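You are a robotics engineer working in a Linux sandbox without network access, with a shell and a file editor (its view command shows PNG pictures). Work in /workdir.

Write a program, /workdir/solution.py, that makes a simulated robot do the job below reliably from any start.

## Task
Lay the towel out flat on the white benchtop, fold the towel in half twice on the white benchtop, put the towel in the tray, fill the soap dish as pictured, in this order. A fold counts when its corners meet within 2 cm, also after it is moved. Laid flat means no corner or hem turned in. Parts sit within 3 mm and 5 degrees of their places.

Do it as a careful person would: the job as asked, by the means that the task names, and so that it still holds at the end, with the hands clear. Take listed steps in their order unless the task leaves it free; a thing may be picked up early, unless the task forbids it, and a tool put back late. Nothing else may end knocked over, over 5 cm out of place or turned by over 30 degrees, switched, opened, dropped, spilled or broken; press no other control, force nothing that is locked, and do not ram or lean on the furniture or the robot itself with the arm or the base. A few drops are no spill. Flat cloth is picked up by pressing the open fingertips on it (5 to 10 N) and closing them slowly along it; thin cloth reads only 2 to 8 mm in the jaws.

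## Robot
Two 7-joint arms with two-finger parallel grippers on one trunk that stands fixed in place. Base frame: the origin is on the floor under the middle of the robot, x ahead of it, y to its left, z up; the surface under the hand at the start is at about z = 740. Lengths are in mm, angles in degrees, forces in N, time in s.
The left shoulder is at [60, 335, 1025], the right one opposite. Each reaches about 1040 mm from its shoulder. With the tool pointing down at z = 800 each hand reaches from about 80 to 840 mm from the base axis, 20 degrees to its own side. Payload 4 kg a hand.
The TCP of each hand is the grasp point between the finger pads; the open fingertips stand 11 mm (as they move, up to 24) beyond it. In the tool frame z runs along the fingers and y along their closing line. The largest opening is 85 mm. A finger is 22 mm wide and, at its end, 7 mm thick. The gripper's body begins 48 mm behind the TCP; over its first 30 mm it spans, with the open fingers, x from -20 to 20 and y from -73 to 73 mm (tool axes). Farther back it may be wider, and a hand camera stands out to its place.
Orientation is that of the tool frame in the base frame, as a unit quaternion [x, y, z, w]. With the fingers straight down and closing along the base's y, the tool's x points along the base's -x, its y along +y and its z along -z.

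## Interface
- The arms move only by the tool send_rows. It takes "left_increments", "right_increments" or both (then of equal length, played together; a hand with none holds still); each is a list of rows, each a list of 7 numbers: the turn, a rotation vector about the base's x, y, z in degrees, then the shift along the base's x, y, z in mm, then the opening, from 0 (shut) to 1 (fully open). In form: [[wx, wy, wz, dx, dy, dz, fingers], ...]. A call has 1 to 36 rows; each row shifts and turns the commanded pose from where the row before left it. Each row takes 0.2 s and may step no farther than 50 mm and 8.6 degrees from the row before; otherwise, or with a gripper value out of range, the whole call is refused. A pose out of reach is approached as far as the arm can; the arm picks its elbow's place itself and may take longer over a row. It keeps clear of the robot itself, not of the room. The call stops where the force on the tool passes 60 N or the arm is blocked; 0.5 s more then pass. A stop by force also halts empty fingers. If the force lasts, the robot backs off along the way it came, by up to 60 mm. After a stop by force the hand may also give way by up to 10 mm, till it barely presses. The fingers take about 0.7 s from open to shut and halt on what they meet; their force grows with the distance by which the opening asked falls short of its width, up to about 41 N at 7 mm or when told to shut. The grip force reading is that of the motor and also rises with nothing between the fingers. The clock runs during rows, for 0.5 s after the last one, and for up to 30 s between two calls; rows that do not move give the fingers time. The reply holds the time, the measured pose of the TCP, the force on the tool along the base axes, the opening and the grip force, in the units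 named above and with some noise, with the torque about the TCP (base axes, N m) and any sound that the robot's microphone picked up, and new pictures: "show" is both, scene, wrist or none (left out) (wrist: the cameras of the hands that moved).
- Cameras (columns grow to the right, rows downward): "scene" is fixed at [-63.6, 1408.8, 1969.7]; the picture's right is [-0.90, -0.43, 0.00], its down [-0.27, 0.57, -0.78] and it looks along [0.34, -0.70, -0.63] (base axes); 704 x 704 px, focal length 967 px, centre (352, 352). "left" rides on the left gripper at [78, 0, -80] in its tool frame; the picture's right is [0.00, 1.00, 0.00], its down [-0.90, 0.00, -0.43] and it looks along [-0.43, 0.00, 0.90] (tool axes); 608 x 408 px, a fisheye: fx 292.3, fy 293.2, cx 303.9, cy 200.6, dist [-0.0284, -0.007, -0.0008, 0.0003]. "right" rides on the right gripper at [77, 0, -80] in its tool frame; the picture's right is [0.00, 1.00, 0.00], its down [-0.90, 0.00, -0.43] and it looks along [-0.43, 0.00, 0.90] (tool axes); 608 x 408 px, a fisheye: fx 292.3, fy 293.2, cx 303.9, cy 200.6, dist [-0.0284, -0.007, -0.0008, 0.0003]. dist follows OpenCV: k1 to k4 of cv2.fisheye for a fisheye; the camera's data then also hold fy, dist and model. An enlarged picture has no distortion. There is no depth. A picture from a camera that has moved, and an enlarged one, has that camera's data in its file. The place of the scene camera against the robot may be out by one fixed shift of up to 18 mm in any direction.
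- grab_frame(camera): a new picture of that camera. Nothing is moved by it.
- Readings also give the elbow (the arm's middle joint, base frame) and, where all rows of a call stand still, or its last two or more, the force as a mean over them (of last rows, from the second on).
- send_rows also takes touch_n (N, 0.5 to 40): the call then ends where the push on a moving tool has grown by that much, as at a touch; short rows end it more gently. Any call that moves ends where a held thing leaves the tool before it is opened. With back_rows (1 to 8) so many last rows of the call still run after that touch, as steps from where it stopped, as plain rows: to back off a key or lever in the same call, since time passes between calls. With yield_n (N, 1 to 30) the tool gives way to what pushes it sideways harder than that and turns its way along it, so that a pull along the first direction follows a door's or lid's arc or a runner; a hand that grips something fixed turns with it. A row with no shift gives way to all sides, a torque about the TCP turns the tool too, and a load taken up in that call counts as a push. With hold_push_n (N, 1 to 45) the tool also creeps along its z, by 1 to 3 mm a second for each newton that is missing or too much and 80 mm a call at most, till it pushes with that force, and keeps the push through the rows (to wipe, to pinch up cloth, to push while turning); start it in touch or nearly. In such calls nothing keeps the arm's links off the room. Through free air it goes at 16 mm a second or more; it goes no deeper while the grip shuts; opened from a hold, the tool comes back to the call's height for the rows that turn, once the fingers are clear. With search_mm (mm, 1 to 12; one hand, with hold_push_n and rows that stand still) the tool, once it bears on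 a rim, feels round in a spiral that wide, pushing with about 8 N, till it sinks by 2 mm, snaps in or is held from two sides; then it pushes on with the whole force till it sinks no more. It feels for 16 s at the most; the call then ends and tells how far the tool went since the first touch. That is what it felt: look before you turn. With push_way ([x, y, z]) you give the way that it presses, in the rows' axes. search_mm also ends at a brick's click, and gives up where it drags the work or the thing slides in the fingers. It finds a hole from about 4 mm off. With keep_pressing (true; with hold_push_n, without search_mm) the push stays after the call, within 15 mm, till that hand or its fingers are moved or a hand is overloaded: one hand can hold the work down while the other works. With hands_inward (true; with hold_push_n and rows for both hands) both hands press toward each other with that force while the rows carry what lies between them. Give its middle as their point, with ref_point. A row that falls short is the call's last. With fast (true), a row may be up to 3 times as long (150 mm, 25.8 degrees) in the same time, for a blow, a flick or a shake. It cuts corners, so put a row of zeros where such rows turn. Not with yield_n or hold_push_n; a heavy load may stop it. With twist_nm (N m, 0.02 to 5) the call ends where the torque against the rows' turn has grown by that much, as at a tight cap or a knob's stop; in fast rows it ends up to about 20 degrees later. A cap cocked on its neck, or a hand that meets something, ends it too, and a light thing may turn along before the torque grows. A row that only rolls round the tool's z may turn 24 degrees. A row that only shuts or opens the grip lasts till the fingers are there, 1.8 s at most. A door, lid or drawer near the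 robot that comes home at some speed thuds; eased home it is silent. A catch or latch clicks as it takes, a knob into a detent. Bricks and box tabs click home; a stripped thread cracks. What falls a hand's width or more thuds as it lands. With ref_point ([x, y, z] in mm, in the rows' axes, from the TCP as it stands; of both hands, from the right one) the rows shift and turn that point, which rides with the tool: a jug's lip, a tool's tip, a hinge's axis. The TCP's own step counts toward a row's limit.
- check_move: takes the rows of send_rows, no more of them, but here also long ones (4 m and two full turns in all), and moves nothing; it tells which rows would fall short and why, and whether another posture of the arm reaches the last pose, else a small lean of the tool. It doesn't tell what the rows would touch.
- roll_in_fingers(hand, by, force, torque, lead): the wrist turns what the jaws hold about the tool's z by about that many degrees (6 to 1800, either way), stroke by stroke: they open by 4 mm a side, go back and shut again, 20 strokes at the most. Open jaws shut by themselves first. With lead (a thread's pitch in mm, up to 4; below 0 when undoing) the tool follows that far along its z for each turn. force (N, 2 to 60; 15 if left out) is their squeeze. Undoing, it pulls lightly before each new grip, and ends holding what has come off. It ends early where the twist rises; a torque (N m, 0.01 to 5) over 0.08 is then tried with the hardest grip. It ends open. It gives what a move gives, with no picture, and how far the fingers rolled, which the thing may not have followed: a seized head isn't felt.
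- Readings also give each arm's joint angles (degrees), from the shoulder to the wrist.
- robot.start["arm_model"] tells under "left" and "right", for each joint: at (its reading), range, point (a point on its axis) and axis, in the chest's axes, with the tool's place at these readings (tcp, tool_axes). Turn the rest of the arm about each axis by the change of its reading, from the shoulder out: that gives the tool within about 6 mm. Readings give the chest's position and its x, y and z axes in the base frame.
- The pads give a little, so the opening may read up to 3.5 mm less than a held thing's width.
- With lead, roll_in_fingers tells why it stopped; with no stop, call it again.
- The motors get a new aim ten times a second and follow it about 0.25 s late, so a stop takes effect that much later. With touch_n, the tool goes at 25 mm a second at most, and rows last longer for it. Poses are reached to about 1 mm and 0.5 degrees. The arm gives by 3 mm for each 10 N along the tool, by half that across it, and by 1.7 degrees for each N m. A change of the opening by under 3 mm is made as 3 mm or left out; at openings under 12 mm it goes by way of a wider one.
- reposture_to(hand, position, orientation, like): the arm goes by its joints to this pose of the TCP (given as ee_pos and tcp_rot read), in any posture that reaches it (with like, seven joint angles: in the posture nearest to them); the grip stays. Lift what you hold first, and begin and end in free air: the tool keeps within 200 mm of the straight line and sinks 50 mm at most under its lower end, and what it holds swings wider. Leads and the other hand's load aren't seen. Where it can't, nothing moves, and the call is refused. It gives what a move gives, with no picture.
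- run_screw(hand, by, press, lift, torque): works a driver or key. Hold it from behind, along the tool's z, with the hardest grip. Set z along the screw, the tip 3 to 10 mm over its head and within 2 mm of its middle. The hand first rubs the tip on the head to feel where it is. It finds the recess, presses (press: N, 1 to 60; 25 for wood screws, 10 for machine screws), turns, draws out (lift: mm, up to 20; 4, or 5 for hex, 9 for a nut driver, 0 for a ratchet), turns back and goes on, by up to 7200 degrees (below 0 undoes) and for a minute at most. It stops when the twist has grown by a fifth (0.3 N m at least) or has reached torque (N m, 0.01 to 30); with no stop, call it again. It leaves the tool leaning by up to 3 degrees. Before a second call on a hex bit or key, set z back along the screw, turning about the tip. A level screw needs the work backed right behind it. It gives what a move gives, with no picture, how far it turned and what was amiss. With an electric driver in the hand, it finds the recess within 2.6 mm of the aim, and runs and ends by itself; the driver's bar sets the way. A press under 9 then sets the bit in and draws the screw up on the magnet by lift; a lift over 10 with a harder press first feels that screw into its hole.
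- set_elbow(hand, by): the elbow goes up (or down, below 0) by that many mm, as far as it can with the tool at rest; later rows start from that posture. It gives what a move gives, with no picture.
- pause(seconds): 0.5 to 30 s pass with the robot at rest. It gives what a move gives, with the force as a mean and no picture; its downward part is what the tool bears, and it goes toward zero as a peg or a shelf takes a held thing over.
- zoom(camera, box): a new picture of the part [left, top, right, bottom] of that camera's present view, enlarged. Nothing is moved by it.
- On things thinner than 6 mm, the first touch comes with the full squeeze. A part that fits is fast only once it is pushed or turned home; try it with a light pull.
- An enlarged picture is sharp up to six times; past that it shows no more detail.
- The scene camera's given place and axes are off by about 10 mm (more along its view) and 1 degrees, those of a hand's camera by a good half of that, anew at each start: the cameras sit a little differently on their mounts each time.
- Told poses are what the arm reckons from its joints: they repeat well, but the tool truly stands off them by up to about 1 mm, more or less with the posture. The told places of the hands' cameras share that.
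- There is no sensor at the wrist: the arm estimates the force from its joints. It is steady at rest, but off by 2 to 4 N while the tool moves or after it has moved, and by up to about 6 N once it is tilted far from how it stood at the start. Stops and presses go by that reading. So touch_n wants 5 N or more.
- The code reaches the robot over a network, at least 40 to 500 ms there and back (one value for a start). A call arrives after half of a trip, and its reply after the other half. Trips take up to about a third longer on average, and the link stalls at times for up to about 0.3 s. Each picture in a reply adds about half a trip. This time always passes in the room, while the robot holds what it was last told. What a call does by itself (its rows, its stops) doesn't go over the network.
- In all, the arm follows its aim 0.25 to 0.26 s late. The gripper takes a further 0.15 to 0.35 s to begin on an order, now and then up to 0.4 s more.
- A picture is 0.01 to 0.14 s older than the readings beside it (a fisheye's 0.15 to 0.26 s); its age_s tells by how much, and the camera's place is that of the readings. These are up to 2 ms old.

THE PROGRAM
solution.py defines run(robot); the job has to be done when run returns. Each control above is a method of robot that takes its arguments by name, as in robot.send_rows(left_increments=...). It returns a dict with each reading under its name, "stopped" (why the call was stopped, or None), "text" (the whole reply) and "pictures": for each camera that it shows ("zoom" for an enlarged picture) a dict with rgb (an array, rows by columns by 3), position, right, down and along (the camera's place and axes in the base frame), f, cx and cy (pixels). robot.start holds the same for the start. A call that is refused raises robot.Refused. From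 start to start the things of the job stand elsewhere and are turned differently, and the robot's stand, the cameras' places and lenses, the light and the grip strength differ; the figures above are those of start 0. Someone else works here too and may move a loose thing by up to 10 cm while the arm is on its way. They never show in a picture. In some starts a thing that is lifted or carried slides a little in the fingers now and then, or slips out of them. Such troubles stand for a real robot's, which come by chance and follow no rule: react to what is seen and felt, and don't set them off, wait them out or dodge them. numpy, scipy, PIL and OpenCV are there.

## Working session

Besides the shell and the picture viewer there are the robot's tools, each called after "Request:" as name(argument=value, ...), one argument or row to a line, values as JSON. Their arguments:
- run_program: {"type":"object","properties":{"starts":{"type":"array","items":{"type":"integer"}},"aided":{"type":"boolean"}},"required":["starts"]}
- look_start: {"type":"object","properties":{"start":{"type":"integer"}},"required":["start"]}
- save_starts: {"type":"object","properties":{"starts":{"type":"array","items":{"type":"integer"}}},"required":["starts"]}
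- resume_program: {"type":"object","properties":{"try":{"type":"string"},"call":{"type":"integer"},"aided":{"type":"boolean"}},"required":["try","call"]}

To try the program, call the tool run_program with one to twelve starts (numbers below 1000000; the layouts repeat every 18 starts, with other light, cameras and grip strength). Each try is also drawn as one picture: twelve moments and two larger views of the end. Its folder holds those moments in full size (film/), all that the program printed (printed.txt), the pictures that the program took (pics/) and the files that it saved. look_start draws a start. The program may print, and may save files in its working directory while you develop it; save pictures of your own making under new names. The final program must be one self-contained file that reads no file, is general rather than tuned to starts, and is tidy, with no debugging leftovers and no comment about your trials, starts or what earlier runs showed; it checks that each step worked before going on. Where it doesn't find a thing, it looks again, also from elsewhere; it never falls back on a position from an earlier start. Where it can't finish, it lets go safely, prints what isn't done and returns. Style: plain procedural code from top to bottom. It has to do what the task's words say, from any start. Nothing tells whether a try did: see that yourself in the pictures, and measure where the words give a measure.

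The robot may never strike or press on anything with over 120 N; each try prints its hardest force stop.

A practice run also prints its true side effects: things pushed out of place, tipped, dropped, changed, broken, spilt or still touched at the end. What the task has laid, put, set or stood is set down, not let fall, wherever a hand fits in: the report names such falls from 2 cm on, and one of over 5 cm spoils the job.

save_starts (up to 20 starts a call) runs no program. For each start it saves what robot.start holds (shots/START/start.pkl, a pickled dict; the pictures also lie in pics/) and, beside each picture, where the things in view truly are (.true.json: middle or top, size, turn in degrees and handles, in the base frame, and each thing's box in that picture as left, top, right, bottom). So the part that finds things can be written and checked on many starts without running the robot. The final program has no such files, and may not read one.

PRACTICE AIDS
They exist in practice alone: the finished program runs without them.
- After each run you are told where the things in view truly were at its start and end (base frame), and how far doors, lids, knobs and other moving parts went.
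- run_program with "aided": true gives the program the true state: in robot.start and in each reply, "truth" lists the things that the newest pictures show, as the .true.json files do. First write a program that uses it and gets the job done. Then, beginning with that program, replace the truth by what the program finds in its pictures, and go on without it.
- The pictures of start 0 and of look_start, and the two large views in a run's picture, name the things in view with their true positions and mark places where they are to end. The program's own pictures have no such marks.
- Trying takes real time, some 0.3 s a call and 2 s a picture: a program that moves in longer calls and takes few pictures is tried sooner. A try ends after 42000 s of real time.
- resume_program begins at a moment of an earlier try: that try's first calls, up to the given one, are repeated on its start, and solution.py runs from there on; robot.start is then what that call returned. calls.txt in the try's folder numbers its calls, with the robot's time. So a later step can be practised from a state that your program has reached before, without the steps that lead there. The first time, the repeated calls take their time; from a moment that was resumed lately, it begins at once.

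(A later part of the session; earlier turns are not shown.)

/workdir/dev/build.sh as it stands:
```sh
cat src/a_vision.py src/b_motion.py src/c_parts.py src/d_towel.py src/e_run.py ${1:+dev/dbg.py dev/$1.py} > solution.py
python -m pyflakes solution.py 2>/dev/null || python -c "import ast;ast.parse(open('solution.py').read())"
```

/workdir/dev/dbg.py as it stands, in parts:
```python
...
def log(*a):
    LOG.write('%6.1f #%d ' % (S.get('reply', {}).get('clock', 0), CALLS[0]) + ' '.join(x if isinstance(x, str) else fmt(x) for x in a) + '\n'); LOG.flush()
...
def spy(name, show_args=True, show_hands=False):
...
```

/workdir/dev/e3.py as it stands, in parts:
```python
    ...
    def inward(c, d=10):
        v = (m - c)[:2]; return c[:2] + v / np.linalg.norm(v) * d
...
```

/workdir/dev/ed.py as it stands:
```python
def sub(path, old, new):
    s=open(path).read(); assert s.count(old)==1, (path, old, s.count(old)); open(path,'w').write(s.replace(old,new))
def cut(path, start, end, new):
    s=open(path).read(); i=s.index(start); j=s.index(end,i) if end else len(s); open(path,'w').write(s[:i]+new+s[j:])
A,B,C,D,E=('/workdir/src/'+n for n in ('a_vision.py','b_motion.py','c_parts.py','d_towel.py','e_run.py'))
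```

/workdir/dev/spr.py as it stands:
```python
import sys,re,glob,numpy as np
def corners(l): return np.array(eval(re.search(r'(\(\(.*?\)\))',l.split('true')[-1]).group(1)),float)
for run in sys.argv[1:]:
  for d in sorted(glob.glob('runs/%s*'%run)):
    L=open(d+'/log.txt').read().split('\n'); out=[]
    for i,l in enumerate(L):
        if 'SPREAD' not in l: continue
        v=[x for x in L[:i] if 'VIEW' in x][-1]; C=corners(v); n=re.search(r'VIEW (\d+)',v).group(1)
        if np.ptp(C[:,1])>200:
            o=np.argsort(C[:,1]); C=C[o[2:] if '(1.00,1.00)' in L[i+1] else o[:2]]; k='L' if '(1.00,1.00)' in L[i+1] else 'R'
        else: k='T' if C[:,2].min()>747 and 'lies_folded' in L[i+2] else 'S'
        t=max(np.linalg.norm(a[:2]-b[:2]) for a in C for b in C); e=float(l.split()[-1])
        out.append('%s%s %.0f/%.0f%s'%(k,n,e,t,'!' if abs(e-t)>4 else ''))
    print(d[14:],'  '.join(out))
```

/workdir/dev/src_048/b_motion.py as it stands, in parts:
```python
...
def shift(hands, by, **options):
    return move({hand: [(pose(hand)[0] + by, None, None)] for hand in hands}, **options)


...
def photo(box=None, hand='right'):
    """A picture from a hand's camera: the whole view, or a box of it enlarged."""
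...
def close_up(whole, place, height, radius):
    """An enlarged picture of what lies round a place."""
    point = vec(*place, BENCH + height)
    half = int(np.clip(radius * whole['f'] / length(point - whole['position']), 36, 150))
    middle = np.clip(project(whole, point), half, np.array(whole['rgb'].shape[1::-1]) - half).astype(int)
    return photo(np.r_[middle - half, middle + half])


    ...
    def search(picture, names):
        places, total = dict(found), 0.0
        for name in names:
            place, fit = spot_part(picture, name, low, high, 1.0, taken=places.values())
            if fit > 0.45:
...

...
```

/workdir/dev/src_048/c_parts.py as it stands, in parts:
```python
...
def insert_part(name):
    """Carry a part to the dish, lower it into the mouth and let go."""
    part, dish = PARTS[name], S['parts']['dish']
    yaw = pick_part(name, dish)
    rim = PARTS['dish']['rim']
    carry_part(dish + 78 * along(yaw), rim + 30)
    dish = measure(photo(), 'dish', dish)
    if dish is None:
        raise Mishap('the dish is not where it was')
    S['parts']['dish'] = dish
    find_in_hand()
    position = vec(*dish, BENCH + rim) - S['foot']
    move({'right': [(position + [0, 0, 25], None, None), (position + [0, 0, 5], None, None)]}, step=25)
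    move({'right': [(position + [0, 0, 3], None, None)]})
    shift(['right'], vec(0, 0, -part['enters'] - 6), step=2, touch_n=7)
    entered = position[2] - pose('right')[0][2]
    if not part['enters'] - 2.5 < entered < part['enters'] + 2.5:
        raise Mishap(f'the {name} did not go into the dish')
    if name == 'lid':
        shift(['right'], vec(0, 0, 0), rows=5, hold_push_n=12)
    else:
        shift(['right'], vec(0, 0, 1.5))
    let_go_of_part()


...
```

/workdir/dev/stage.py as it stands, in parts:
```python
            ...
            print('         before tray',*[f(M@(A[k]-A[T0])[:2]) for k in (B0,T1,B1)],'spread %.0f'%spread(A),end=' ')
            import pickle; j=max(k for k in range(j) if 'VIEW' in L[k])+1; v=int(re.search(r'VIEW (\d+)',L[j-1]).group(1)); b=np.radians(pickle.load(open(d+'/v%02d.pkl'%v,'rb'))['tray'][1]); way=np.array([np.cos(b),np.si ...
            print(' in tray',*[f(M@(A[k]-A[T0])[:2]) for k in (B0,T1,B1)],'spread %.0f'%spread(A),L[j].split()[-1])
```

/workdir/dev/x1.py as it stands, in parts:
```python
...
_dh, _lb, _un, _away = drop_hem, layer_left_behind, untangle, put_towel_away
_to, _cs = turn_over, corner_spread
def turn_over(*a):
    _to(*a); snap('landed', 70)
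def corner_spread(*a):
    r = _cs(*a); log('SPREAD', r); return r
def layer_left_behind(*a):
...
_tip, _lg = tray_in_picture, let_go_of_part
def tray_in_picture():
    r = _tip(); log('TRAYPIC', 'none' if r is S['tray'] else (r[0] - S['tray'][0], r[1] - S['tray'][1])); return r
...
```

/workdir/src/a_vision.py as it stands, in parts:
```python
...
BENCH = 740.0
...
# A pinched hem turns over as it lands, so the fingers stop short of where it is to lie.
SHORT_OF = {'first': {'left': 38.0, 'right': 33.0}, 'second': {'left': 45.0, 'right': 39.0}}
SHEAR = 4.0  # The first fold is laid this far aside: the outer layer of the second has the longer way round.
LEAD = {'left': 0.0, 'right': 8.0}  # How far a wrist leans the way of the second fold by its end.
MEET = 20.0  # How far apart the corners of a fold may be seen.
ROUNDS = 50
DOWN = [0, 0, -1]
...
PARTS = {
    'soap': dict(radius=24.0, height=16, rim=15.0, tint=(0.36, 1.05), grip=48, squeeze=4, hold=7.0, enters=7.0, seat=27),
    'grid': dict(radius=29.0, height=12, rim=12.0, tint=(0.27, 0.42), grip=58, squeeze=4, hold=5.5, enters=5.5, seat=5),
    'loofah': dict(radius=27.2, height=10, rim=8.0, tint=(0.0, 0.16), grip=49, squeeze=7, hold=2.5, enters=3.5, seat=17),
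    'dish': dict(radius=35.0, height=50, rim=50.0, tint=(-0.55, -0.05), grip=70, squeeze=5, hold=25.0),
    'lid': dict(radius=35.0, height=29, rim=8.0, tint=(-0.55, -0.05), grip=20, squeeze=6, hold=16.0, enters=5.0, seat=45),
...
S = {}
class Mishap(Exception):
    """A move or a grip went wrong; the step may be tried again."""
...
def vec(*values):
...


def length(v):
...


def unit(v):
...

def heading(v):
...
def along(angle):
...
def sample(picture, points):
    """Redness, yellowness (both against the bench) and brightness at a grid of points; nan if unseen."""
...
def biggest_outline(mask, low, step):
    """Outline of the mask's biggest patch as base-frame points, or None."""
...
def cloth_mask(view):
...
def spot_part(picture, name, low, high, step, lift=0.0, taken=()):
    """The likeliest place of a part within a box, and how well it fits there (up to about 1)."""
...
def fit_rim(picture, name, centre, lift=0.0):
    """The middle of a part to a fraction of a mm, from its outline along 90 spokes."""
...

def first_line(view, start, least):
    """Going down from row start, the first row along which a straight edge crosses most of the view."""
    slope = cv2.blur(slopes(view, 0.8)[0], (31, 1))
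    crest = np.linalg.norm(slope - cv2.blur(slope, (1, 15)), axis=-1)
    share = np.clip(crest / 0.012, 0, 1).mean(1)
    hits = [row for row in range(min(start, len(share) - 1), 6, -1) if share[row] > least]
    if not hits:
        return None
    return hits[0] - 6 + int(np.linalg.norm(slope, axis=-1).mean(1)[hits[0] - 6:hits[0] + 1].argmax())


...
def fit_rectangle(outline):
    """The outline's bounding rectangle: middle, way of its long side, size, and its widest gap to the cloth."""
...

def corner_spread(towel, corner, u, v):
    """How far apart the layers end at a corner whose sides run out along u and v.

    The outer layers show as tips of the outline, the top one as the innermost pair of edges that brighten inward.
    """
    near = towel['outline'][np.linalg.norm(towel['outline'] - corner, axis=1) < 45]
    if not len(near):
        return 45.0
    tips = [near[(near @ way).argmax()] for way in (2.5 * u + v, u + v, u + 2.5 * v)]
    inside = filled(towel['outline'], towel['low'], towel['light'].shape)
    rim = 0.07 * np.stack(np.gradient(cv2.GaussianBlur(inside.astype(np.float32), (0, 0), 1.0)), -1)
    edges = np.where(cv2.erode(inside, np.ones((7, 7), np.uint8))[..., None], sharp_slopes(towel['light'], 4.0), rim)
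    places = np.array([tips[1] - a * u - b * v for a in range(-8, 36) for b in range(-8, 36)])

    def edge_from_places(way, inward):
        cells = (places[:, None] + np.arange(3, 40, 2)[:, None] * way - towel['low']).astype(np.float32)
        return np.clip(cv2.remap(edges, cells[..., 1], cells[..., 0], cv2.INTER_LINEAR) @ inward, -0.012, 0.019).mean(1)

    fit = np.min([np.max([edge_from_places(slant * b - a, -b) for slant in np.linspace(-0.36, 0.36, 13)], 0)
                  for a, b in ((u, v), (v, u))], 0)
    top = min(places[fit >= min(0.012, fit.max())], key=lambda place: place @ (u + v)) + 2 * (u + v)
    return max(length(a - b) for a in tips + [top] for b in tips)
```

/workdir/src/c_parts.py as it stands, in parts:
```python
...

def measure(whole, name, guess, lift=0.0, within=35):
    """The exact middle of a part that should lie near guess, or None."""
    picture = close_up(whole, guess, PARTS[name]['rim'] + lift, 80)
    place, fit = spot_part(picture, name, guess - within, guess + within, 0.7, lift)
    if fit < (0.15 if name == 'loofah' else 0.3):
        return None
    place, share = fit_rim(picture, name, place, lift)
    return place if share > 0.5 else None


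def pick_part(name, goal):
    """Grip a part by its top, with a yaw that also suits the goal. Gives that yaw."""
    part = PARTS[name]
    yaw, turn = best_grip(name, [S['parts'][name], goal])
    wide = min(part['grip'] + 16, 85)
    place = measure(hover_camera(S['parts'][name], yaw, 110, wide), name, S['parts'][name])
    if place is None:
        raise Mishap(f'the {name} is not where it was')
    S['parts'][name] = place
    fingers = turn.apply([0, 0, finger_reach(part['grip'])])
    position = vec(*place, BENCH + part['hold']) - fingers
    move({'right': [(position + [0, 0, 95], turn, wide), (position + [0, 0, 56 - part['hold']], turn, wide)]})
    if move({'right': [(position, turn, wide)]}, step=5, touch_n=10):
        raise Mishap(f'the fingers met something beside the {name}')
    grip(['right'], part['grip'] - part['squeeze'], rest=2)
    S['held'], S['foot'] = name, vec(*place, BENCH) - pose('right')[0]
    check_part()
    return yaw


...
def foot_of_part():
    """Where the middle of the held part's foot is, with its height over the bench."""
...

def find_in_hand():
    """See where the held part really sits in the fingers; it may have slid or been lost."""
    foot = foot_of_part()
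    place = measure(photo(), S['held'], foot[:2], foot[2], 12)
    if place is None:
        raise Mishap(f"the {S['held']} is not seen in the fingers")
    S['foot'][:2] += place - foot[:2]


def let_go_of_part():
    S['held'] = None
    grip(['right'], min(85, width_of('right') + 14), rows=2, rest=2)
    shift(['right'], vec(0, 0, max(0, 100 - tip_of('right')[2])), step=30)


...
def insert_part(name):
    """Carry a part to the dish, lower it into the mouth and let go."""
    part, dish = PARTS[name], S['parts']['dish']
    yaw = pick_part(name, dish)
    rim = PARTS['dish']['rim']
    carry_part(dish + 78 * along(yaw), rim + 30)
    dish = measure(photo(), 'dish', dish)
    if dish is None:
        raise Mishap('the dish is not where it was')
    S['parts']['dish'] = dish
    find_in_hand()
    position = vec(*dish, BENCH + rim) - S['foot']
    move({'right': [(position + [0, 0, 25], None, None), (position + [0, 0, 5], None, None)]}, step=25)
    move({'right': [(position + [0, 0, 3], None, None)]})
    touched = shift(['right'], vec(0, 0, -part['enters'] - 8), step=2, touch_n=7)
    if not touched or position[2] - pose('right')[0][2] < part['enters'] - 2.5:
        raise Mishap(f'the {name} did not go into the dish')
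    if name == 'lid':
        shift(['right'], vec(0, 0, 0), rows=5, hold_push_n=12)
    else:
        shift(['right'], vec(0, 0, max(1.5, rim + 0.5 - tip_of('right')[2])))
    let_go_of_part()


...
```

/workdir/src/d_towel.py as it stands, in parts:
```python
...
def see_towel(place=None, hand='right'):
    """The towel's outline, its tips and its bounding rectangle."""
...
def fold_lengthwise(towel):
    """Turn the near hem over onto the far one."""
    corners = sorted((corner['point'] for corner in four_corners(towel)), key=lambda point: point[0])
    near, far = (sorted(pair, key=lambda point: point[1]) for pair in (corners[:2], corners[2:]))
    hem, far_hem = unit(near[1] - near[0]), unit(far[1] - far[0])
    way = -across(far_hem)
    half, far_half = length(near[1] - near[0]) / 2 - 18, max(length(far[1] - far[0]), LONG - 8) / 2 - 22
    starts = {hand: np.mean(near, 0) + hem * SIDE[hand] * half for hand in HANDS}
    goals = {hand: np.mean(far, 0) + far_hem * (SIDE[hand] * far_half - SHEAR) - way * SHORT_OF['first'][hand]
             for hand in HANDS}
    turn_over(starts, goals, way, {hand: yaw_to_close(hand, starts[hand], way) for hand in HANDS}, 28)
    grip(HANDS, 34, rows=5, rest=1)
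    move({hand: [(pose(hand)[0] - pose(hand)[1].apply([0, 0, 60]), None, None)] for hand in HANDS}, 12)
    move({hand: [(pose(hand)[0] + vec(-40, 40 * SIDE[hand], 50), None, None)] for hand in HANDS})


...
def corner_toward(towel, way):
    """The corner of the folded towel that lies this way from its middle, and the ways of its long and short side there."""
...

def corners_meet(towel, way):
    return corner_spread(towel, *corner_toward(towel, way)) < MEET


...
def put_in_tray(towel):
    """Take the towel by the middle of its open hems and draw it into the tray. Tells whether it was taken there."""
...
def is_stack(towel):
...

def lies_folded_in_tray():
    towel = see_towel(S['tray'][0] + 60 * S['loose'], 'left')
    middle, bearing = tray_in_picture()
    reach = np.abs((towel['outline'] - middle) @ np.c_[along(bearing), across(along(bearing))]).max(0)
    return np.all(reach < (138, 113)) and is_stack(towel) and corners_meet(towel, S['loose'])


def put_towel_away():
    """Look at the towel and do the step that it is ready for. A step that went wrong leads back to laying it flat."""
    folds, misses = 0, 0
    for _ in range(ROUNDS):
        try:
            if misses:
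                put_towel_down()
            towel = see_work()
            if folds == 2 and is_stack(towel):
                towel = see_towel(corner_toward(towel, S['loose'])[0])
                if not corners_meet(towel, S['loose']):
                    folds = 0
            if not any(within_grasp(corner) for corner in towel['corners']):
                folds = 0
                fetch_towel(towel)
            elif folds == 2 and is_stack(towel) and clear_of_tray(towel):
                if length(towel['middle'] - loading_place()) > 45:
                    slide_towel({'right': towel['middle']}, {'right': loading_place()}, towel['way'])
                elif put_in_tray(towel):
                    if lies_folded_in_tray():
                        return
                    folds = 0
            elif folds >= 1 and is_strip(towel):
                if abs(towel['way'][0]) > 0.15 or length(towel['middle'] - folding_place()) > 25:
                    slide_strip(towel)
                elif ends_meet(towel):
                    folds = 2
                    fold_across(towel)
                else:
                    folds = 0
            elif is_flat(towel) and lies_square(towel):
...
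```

```bash
cd /workdir && python - <<'EOF'
exec(open('dev/ed.py').read())
sub(A,"def first_line(view, start, least):",'''def spot_in_fingers(picture, name, foot):
    """Where along the pads a held part sits, going by its two free sides, and how well they show (up to 1)."""
    part, way = PARTS[name], unit(picture['tool'].apply([1, 0, 0])[:2])
    slides, fit = np.arange(-13, 13.1, 0.25), 1
    for side, height in ((1, 1), (-1, part['rim'])):
        arc = np.array([side * part['radius'] * along(heading(way) + angle) for angle in range(-44, 45, 4)])
        points = np.full((len(arc), len(slides), 3), BENCH + foot[2] + height)
        points[..., :2] = foot[:2] + arc[:, None] + slides[:, None] * way
        view = cv2.GaussianBlur(sample(picture, points), (0, 0), 3.0, sigmaY=0.7)
        edges = np.nan_to_num(np.linalg.norm(np.gradient(view, axis=1) * (1.5, 1.5, 1), axis=-1))
        fit = fit * np.sqrt(np.tanh(edges / 0.02).mean(0))
    return foot[:2] + way * slides[fit.argmax()], float(fit.max())


def first_line(view, start, least):''')
cut(C,"def measure(whole, name","def pick_part",'''def measure(whole, name, guess):
    """The exact middle of a part that should lie near guess, or None."""
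    picture = close_up(whole, guess, PARTS[name]['rim'], 80)
    place, fit = spot_part(picture, name, guess - 35, guess + 35, 0.7)
    if fit < (0.15 if name == 'loofah' else 0.3):
        return None
    place, share = fit_rim(picture, name, place)
    return place if share > 0.5 else None


''')
cut(C,"def find_in_hand():","def let_go_of_part",'''def find_in_hand():
    """See where the held part really sits in the fingers; it may have slid. The loofah is squeezed out of round."""
    name, foot = S['held'], foot_of_part()
    picture = close_up(photo(), foot[:2], foot[2] + PARTS[name]['rim'], 80)
    place, fit = spot_in_fingers(picture, name, foot)
    if fit < 0.35:
        raise Mishap(f'the {name} is not seen in the fingers')
    if name != 'loofah':
        place = fit_rim(picture, name, place, foot[2])[0]
    S['foot'][:2] += place - foot[:2]


''')
sub(C,"""    touched = shift(['right'], vec(0, 0, -part['enters'] - 8), step=2, touch_n=7)
    if not touched or position[2]""","""    shift(['right'], vec(0, 0, -part['enters'] - 6), step=2, touch_n=7)
    if position[2]""")
cut(A,"def corner_spread(towel, corner, u, v):","    near = towel",'''def layer_ends(towel, corner, u, v):
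    """Where the layers are seen to end at a corner whose sides run out along u and v.

    The outer layers show as tips of the outline, the top one as the innermost pair of edges that brighten inward.
    """
''')
sub(A,"""    near = towel['outline'][np.linalg.norm(towel['outline'] - corner, axis=1) < 45]
    if not len(near):
        return 45.0
""","""    distances = np.linalg.norm(towel['outline'] - corner, axis=1)
    near = towel['outline'][distances < max(45, distances.min() + 1)]
""")
sub(A,"    return max(length(a - b) for a in tips + [top] for b in tips)","    return np.array(tips + [top])")
EOF
cat > dev/ends.py <<'EOF'
import sys,re,glob,pickle
exec(''.join(open('/workdir/src/'+n).read() for n in ('a_vision.py','b_motion.py','c_parts.py','d_towel.py')))
def load(f):
    p=pickle.load(open(f,'rb')); view=p['view'].astype(np.float32); low=p['low']
    outline=biggest_outline(cloth_mask(cv2.GaussianBlur(view,(0,0),1.0)),low,1.0)
    return dict(fit_rectangle(outline),outline=outline,light=np.nan_to_num(view[...,2]),low=low),np.array(p['truth']['own_corners'])
if __name__=='__main__':
 for run in sys.argv[1:]:
  for d in sorted(glob.glob('runs/%s*'%run)):
    L=open(d+'/log.txt').read().split('\n'); out=[]
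    for i,l in enumerate(L):
        if 'corners_meet' not in l: continue
        n=int(re.search(r'VIEW (\d+)',[x for x in L[:i] if 'VIEW' in x][-1]).group(1)); t,C=load(d+'/v%02d.pkl'%n)
        if np.ptp(C[:,1])<200: continue
        left='(1.00,1.00)' in l; o=np.argsort(C[:,1]); C=C[o[2:] if left else o[:2]]; C=C[np.argsort(C[:,2])]
        c,u,v=corner_toward(t,vec(1,1 if left else -1)); P=layer_ends(t,c,u,v); dd=(C[1]-C[0])[:2]; e=P[3]-P[1]
        print(d[5:],'LR'[not left],n,'true v %.0f u %.0f z %.0f'%(dd@v,dd@u,C[1,2]-740),' est v %.0f u %.0f'%(e@v,e@u),' ptp v %.0f u %.0f'%(np.ptp(P@v),np.ptp(P@u)))
EOF
python dev/ends.py 046 049
```

```text
046_start18 L 16 true v 10 u -18 z 12  est v 4 u -16  ptp v 10 u 20
046_start18 L 32 true v 3 u -10 z 10  est v 3 u -11  ptp v 3 u 11
046_start18 R 33 true v -2 u 4 z 11  est v -0 u 4  ptp v 2 u 6
046_start19 L 14 true v 4 u -15 z 12  est v 5 u -13  ptp v 7 u 15
046_start19 R 15 true v -1 u 7 z 10  est v 1 u 2  ptp v 3 u 2
046_start20 L 8 true v 9 u -10 z 12  est v 8 u -11  ptp v 10 u 14
046_start20 R 9 true v 4 u 4 z 12  est v -3 u 2  ptp v 3 u 2
046_start21 L 8 true v 2 u -5 z 11  est v 1 u -5  ptp v 5 u 7
046_start21 R 9 true v 4 u -1 z 8  est v -2 u 2  ptp v 4 u 4
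046_start21 L 25 true v 2 u -12 z 16  est v 4 u -14  ptp v 4 u 14
046_start21 R 26 true v -2 u 8 z 9  est v 2 u 2  ptp v 4 u 2
046_start22 L 31 true v 13 u -12 z 9  est v -3 u 0  ptp v 16 u 14
046_start22 L 38 true v 8 u -16 z 10  est v 6 u -15  ptp v 12 u 19
046_start23 L 6 true v -3 u -17 z 11  est v -3 u -16  ptp v 3 u 16
046_start23 R 7 true v -5 u -1 z 11  est v -6 u 1  ptp v 6 u 1
046_start24 L 10 true v -0 u -15 z 15  est v 0 u -16  ptp v 1 u 16
046_start24 R 11 true v 3 u -3 z 13  est v 2 u -1  ptp v 6 u 4
046_start26 L 32 true v 6 u -14 z 12  est v 8 u -14  ptp v 10 u 16
046_start26 R 33 true v 2 u 3 z 15  est v -2 u 0  ptp v 3 u 1
046_start27 L 8 true v 6 u -11 z 10  est v 3 u -11  ptp v 8 u 13
046_start27 R 9 true v 4 u 2 z 11  est v -2 u 1  ptp v 2 u 1
046_start29 L 6 true v 1 u -13 z 10  est v 1 u -12  ptp v 1 u 12
046_start29 R 7 true v 1 u 1 z 11  est v 1 u 2  ptp v 4 u 2
046_start33 L 19 true v 3 u -9 z 12  est v 5 u -10  ptp v 7 u 11
046_start33 R 20 true v -0 u -5 z 17  est v 1 u -5  ptp v 1 u 5
046_start33 L 44 true v 9 u -14 z 10  est v 8 u -14  ptp v 11 u 16
046_start35 L 7 true v 11 u -16 z 9  est v 10 u -12  ptp v 12 u 17
046_start35 L 15 true v 2 u -14 z 10  est v 3 u -14  ptp v 4 u 15
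046_start35 R 16 true v 2 u 0 z 9  est v 2 u 2  ptp v 4 u 2
046_start35 L 31 true v 1 u -10 z 15  est v -1 u -11  ptp v 2 u 11
046_start35 R 32 true v 2 u 1 z 11  est v 1 u 1  ptp v 3 u 2
046_start35 L 51 true v 11 u -6 z 5  est v -3 u -1  ptp v 13 u 9
046_start35 R 52 true v 4 u 3 z 7  est v 2 u -3  ptp v 2 u 3
049_start18 L 6 true v -6 u -13 z 21  est v -8 u -10  ptp v 8 u 10
049_start18 R 7 true v -3 u -2 z 11  est v -3 u -1  ptp v 3 u 1
049_start21 L 8 true v -1 u -6 z 17  est v 2 u -9  ptp v 2 u 9
049_start21 R 9 true v -4 u -4 z 19  est v -5 u -4  ptp v 5 u 5
049_start22 L 6 true v -5 u -11 z 23  est v -7 u -10  ptp v 8 u 10
049_start22 R 7 true v -3 u -0 z 16  est v -4 u 1  ptp v 5 u 3
049_start22 L 16 true v 1 u -13 z 9  est v -2 u -11  ptp v 2 u 12
049_start22 R 17 true v -1 u -1 z 13  est v -3 u 2  ptp v 5 u 5
049_start25 L 12 true v -0 u -9 z 16  est v -4 u -10  ptp v 5 u 10
049_start25 R 13 true v -2 u 6 z 12  est v -1 u 1  ptp v 6 u 10
049_start26 L 13 true v -7 u -8 z 18  est v -9 u -6  ptp v 9 u 8
049_start26 R 14 true v -2 u 2 z 15  est v -2 u 3  ptp v 4 u 5
049_start26 L 31 true v -5 u -8 z 20  est v -5 u -10  ptp v 6 u 11
049_start26 R 32 true v -2 u 2 z 17  est v -3 u 3  ptp v 4 u 5
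049_start28 L 9 true v -17 u -12 z 21  est v -17 u -10  ptp v 17 u 11
049_start28 R 10 true v -7 u -4 z 20  est v -9 u -5  ptp v 10 u 5
049_start30 L 7 true v -2 u -12 z 15  est v -4 u -11  ptp v 4 u 11
049_start30 R 8 true v -5 u 0 z 17  est v -7 u 2  ptp v 7 u 2
049_start30 L 28 true v -11 u -5 z 24  est v -13 u -3  ptp v 13 u 4
049_start30 R 29 true v -3 u -1 z 21  est v -2 u 1  ptp v 3 u 2
049_start31 L 14 true v -8 u -8 z 20  est v -9 u -9  ptp v 9 u 9
049_start31 R 15 true v -1 u 2 z 11  est v -3 u 5  ptp v 4 u 5
049_start32 L 7 true v -6 u -11 z 19  est v -8 u -10  ptp v 8 u 11
049_start32 R 8 true v -4 u -4 z 12  est v -3 u -4  ptp v 4 u 4
049_start33 L 6 true v -2 u -11 z 20  est v -4 u -11  ptp v 5 u 11
049_start33 R 7 true v -13 u 2 z 14  est v -16 u 3  ptp v 16 u 3
049_start34 L 6 true v -8 u -11 z 15  est v -7 u -13  ptp v 9 u 13
049_start34 R 7 true v -7 u -10 z 19  est v -8 u -12  ptp v 9 u 12
049_start35 L 8 true v -4 u -9 z 16  est v -4 u -9  ptp v 5 u 9
049_start35 R 9 true v -1 u 3 z 15  est v -3 u 2  ptp v 3 u 2
```

```bash
cd /workdir && python - <<'EOF'
exec(open('dev/ed.py').read())
sub(A,"{'left': 38.0, 'right': 33.0}, 'second': {'left': 45.0, 'right': 39.0}}","{'left': 32.5, 'right': 27.5}, 'second': {'left': 42.0, 'right': 36.0}}")
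sub(A,"SHEAR = 4.0 ","SHEAR = 5.5 ")
sub(A,"MEET = 20.0  # How far apart the corners of a fold may be seen.\n","MEET = 20.0  # How far apart the corners of a fold may lie.\nSTAGGER = 9.5  # How far the first fold's layers may be off, since the second one hides them.\n")
sub(D,"LONG - 8) / 2 - 22","LONG - 8) / 2 - 24.5")
cut(D,"def corners_meet(towel, way):","def tray_in_picture",'''def corners_meet(towel, way, within=MEET, aside=MEET):
    """Whether the layers at one corner are seen to end within so far of each other, and so far crosswise."""
    corner, u, v = corner_toward(towel, way)
    ends = layer_ends(towel, corner, u, v)
    return max(length(a - b) for a in ends for b in ends) < within and np.ptp(ends @ v) < aside


def ends_meet(towel):
    """Look straight down on each end of the strip: whether the two corners there meet."""
    return all(corners_meet(see_towel(corner_toward(towel, way)[0]), way, within, STAGGER)
               for way, within in ((vec(1, 1), MEET), (vec(1, -1), STAGGER + 2)))


''')
sub(D,"def lies_folded_in_tray():\n","def lies_folded_in_tray(within):\n")
sub(D,"is_stack(towel) and corners_meet(towel, S['loose'])\n","is_stack(towel) and corners_meet(towel, S['loose'], within)\n")
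sub(D,"""                elif put_in_tray(towel):
                    if lies_folded_in_tray():
                        return
                    folds = 0
""","""                elif put_in_tray(towel) and lies_folded_in_tray(MEET - spare):
                    return
                else:
                    folds, spare = 0, spare / 2
""")
sub(D,"    folds, misses = 0, 0\n","    folds, misses = 0, 0\n    spare = 3.0  # Lower layers may lie hidden, so what is seen must at first be better than asked.\n")
s=open('dev/x1.py').read()
s=s.replace("_to, _cs = turn_over, corner_spread","_to, _cs = turn_over, layer_ends").replace("def corner_spread(*a):\n    r = _cs(*a); log('SPREAD', r); return r","def layer_ends(*a):\n    r = _cs(*a); log('SPREAD', (np.ptp(r @ a[3]), np.ptp(r @ a[2])), max(length(p - q) for p in r for q in r)); return r")
s+="spy('spot_in_fingers')\n"
open('dev/x1.py','w').write(s)
s=open('dev/stage.py').read()
s=s.replace("L[j-1]).group(1)); b=","L[j-1]).group(1)); est=[x for x in L[j:j+3] if 'SPREAD' in x]; b=").replace("L[j].split()[-1])","'est',est[0].split()[-1] if est else '')")
open('dev/stage.py','w').write(s)
s=open('dev/spr.py').read()
s=s.replace("'(1.00,1.00)' in","',(1.00,1.00)' in")
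open('dev/spr.py','w').write(s)
EOF
sh dev/build.sh x1
```

```text
(no output)
```

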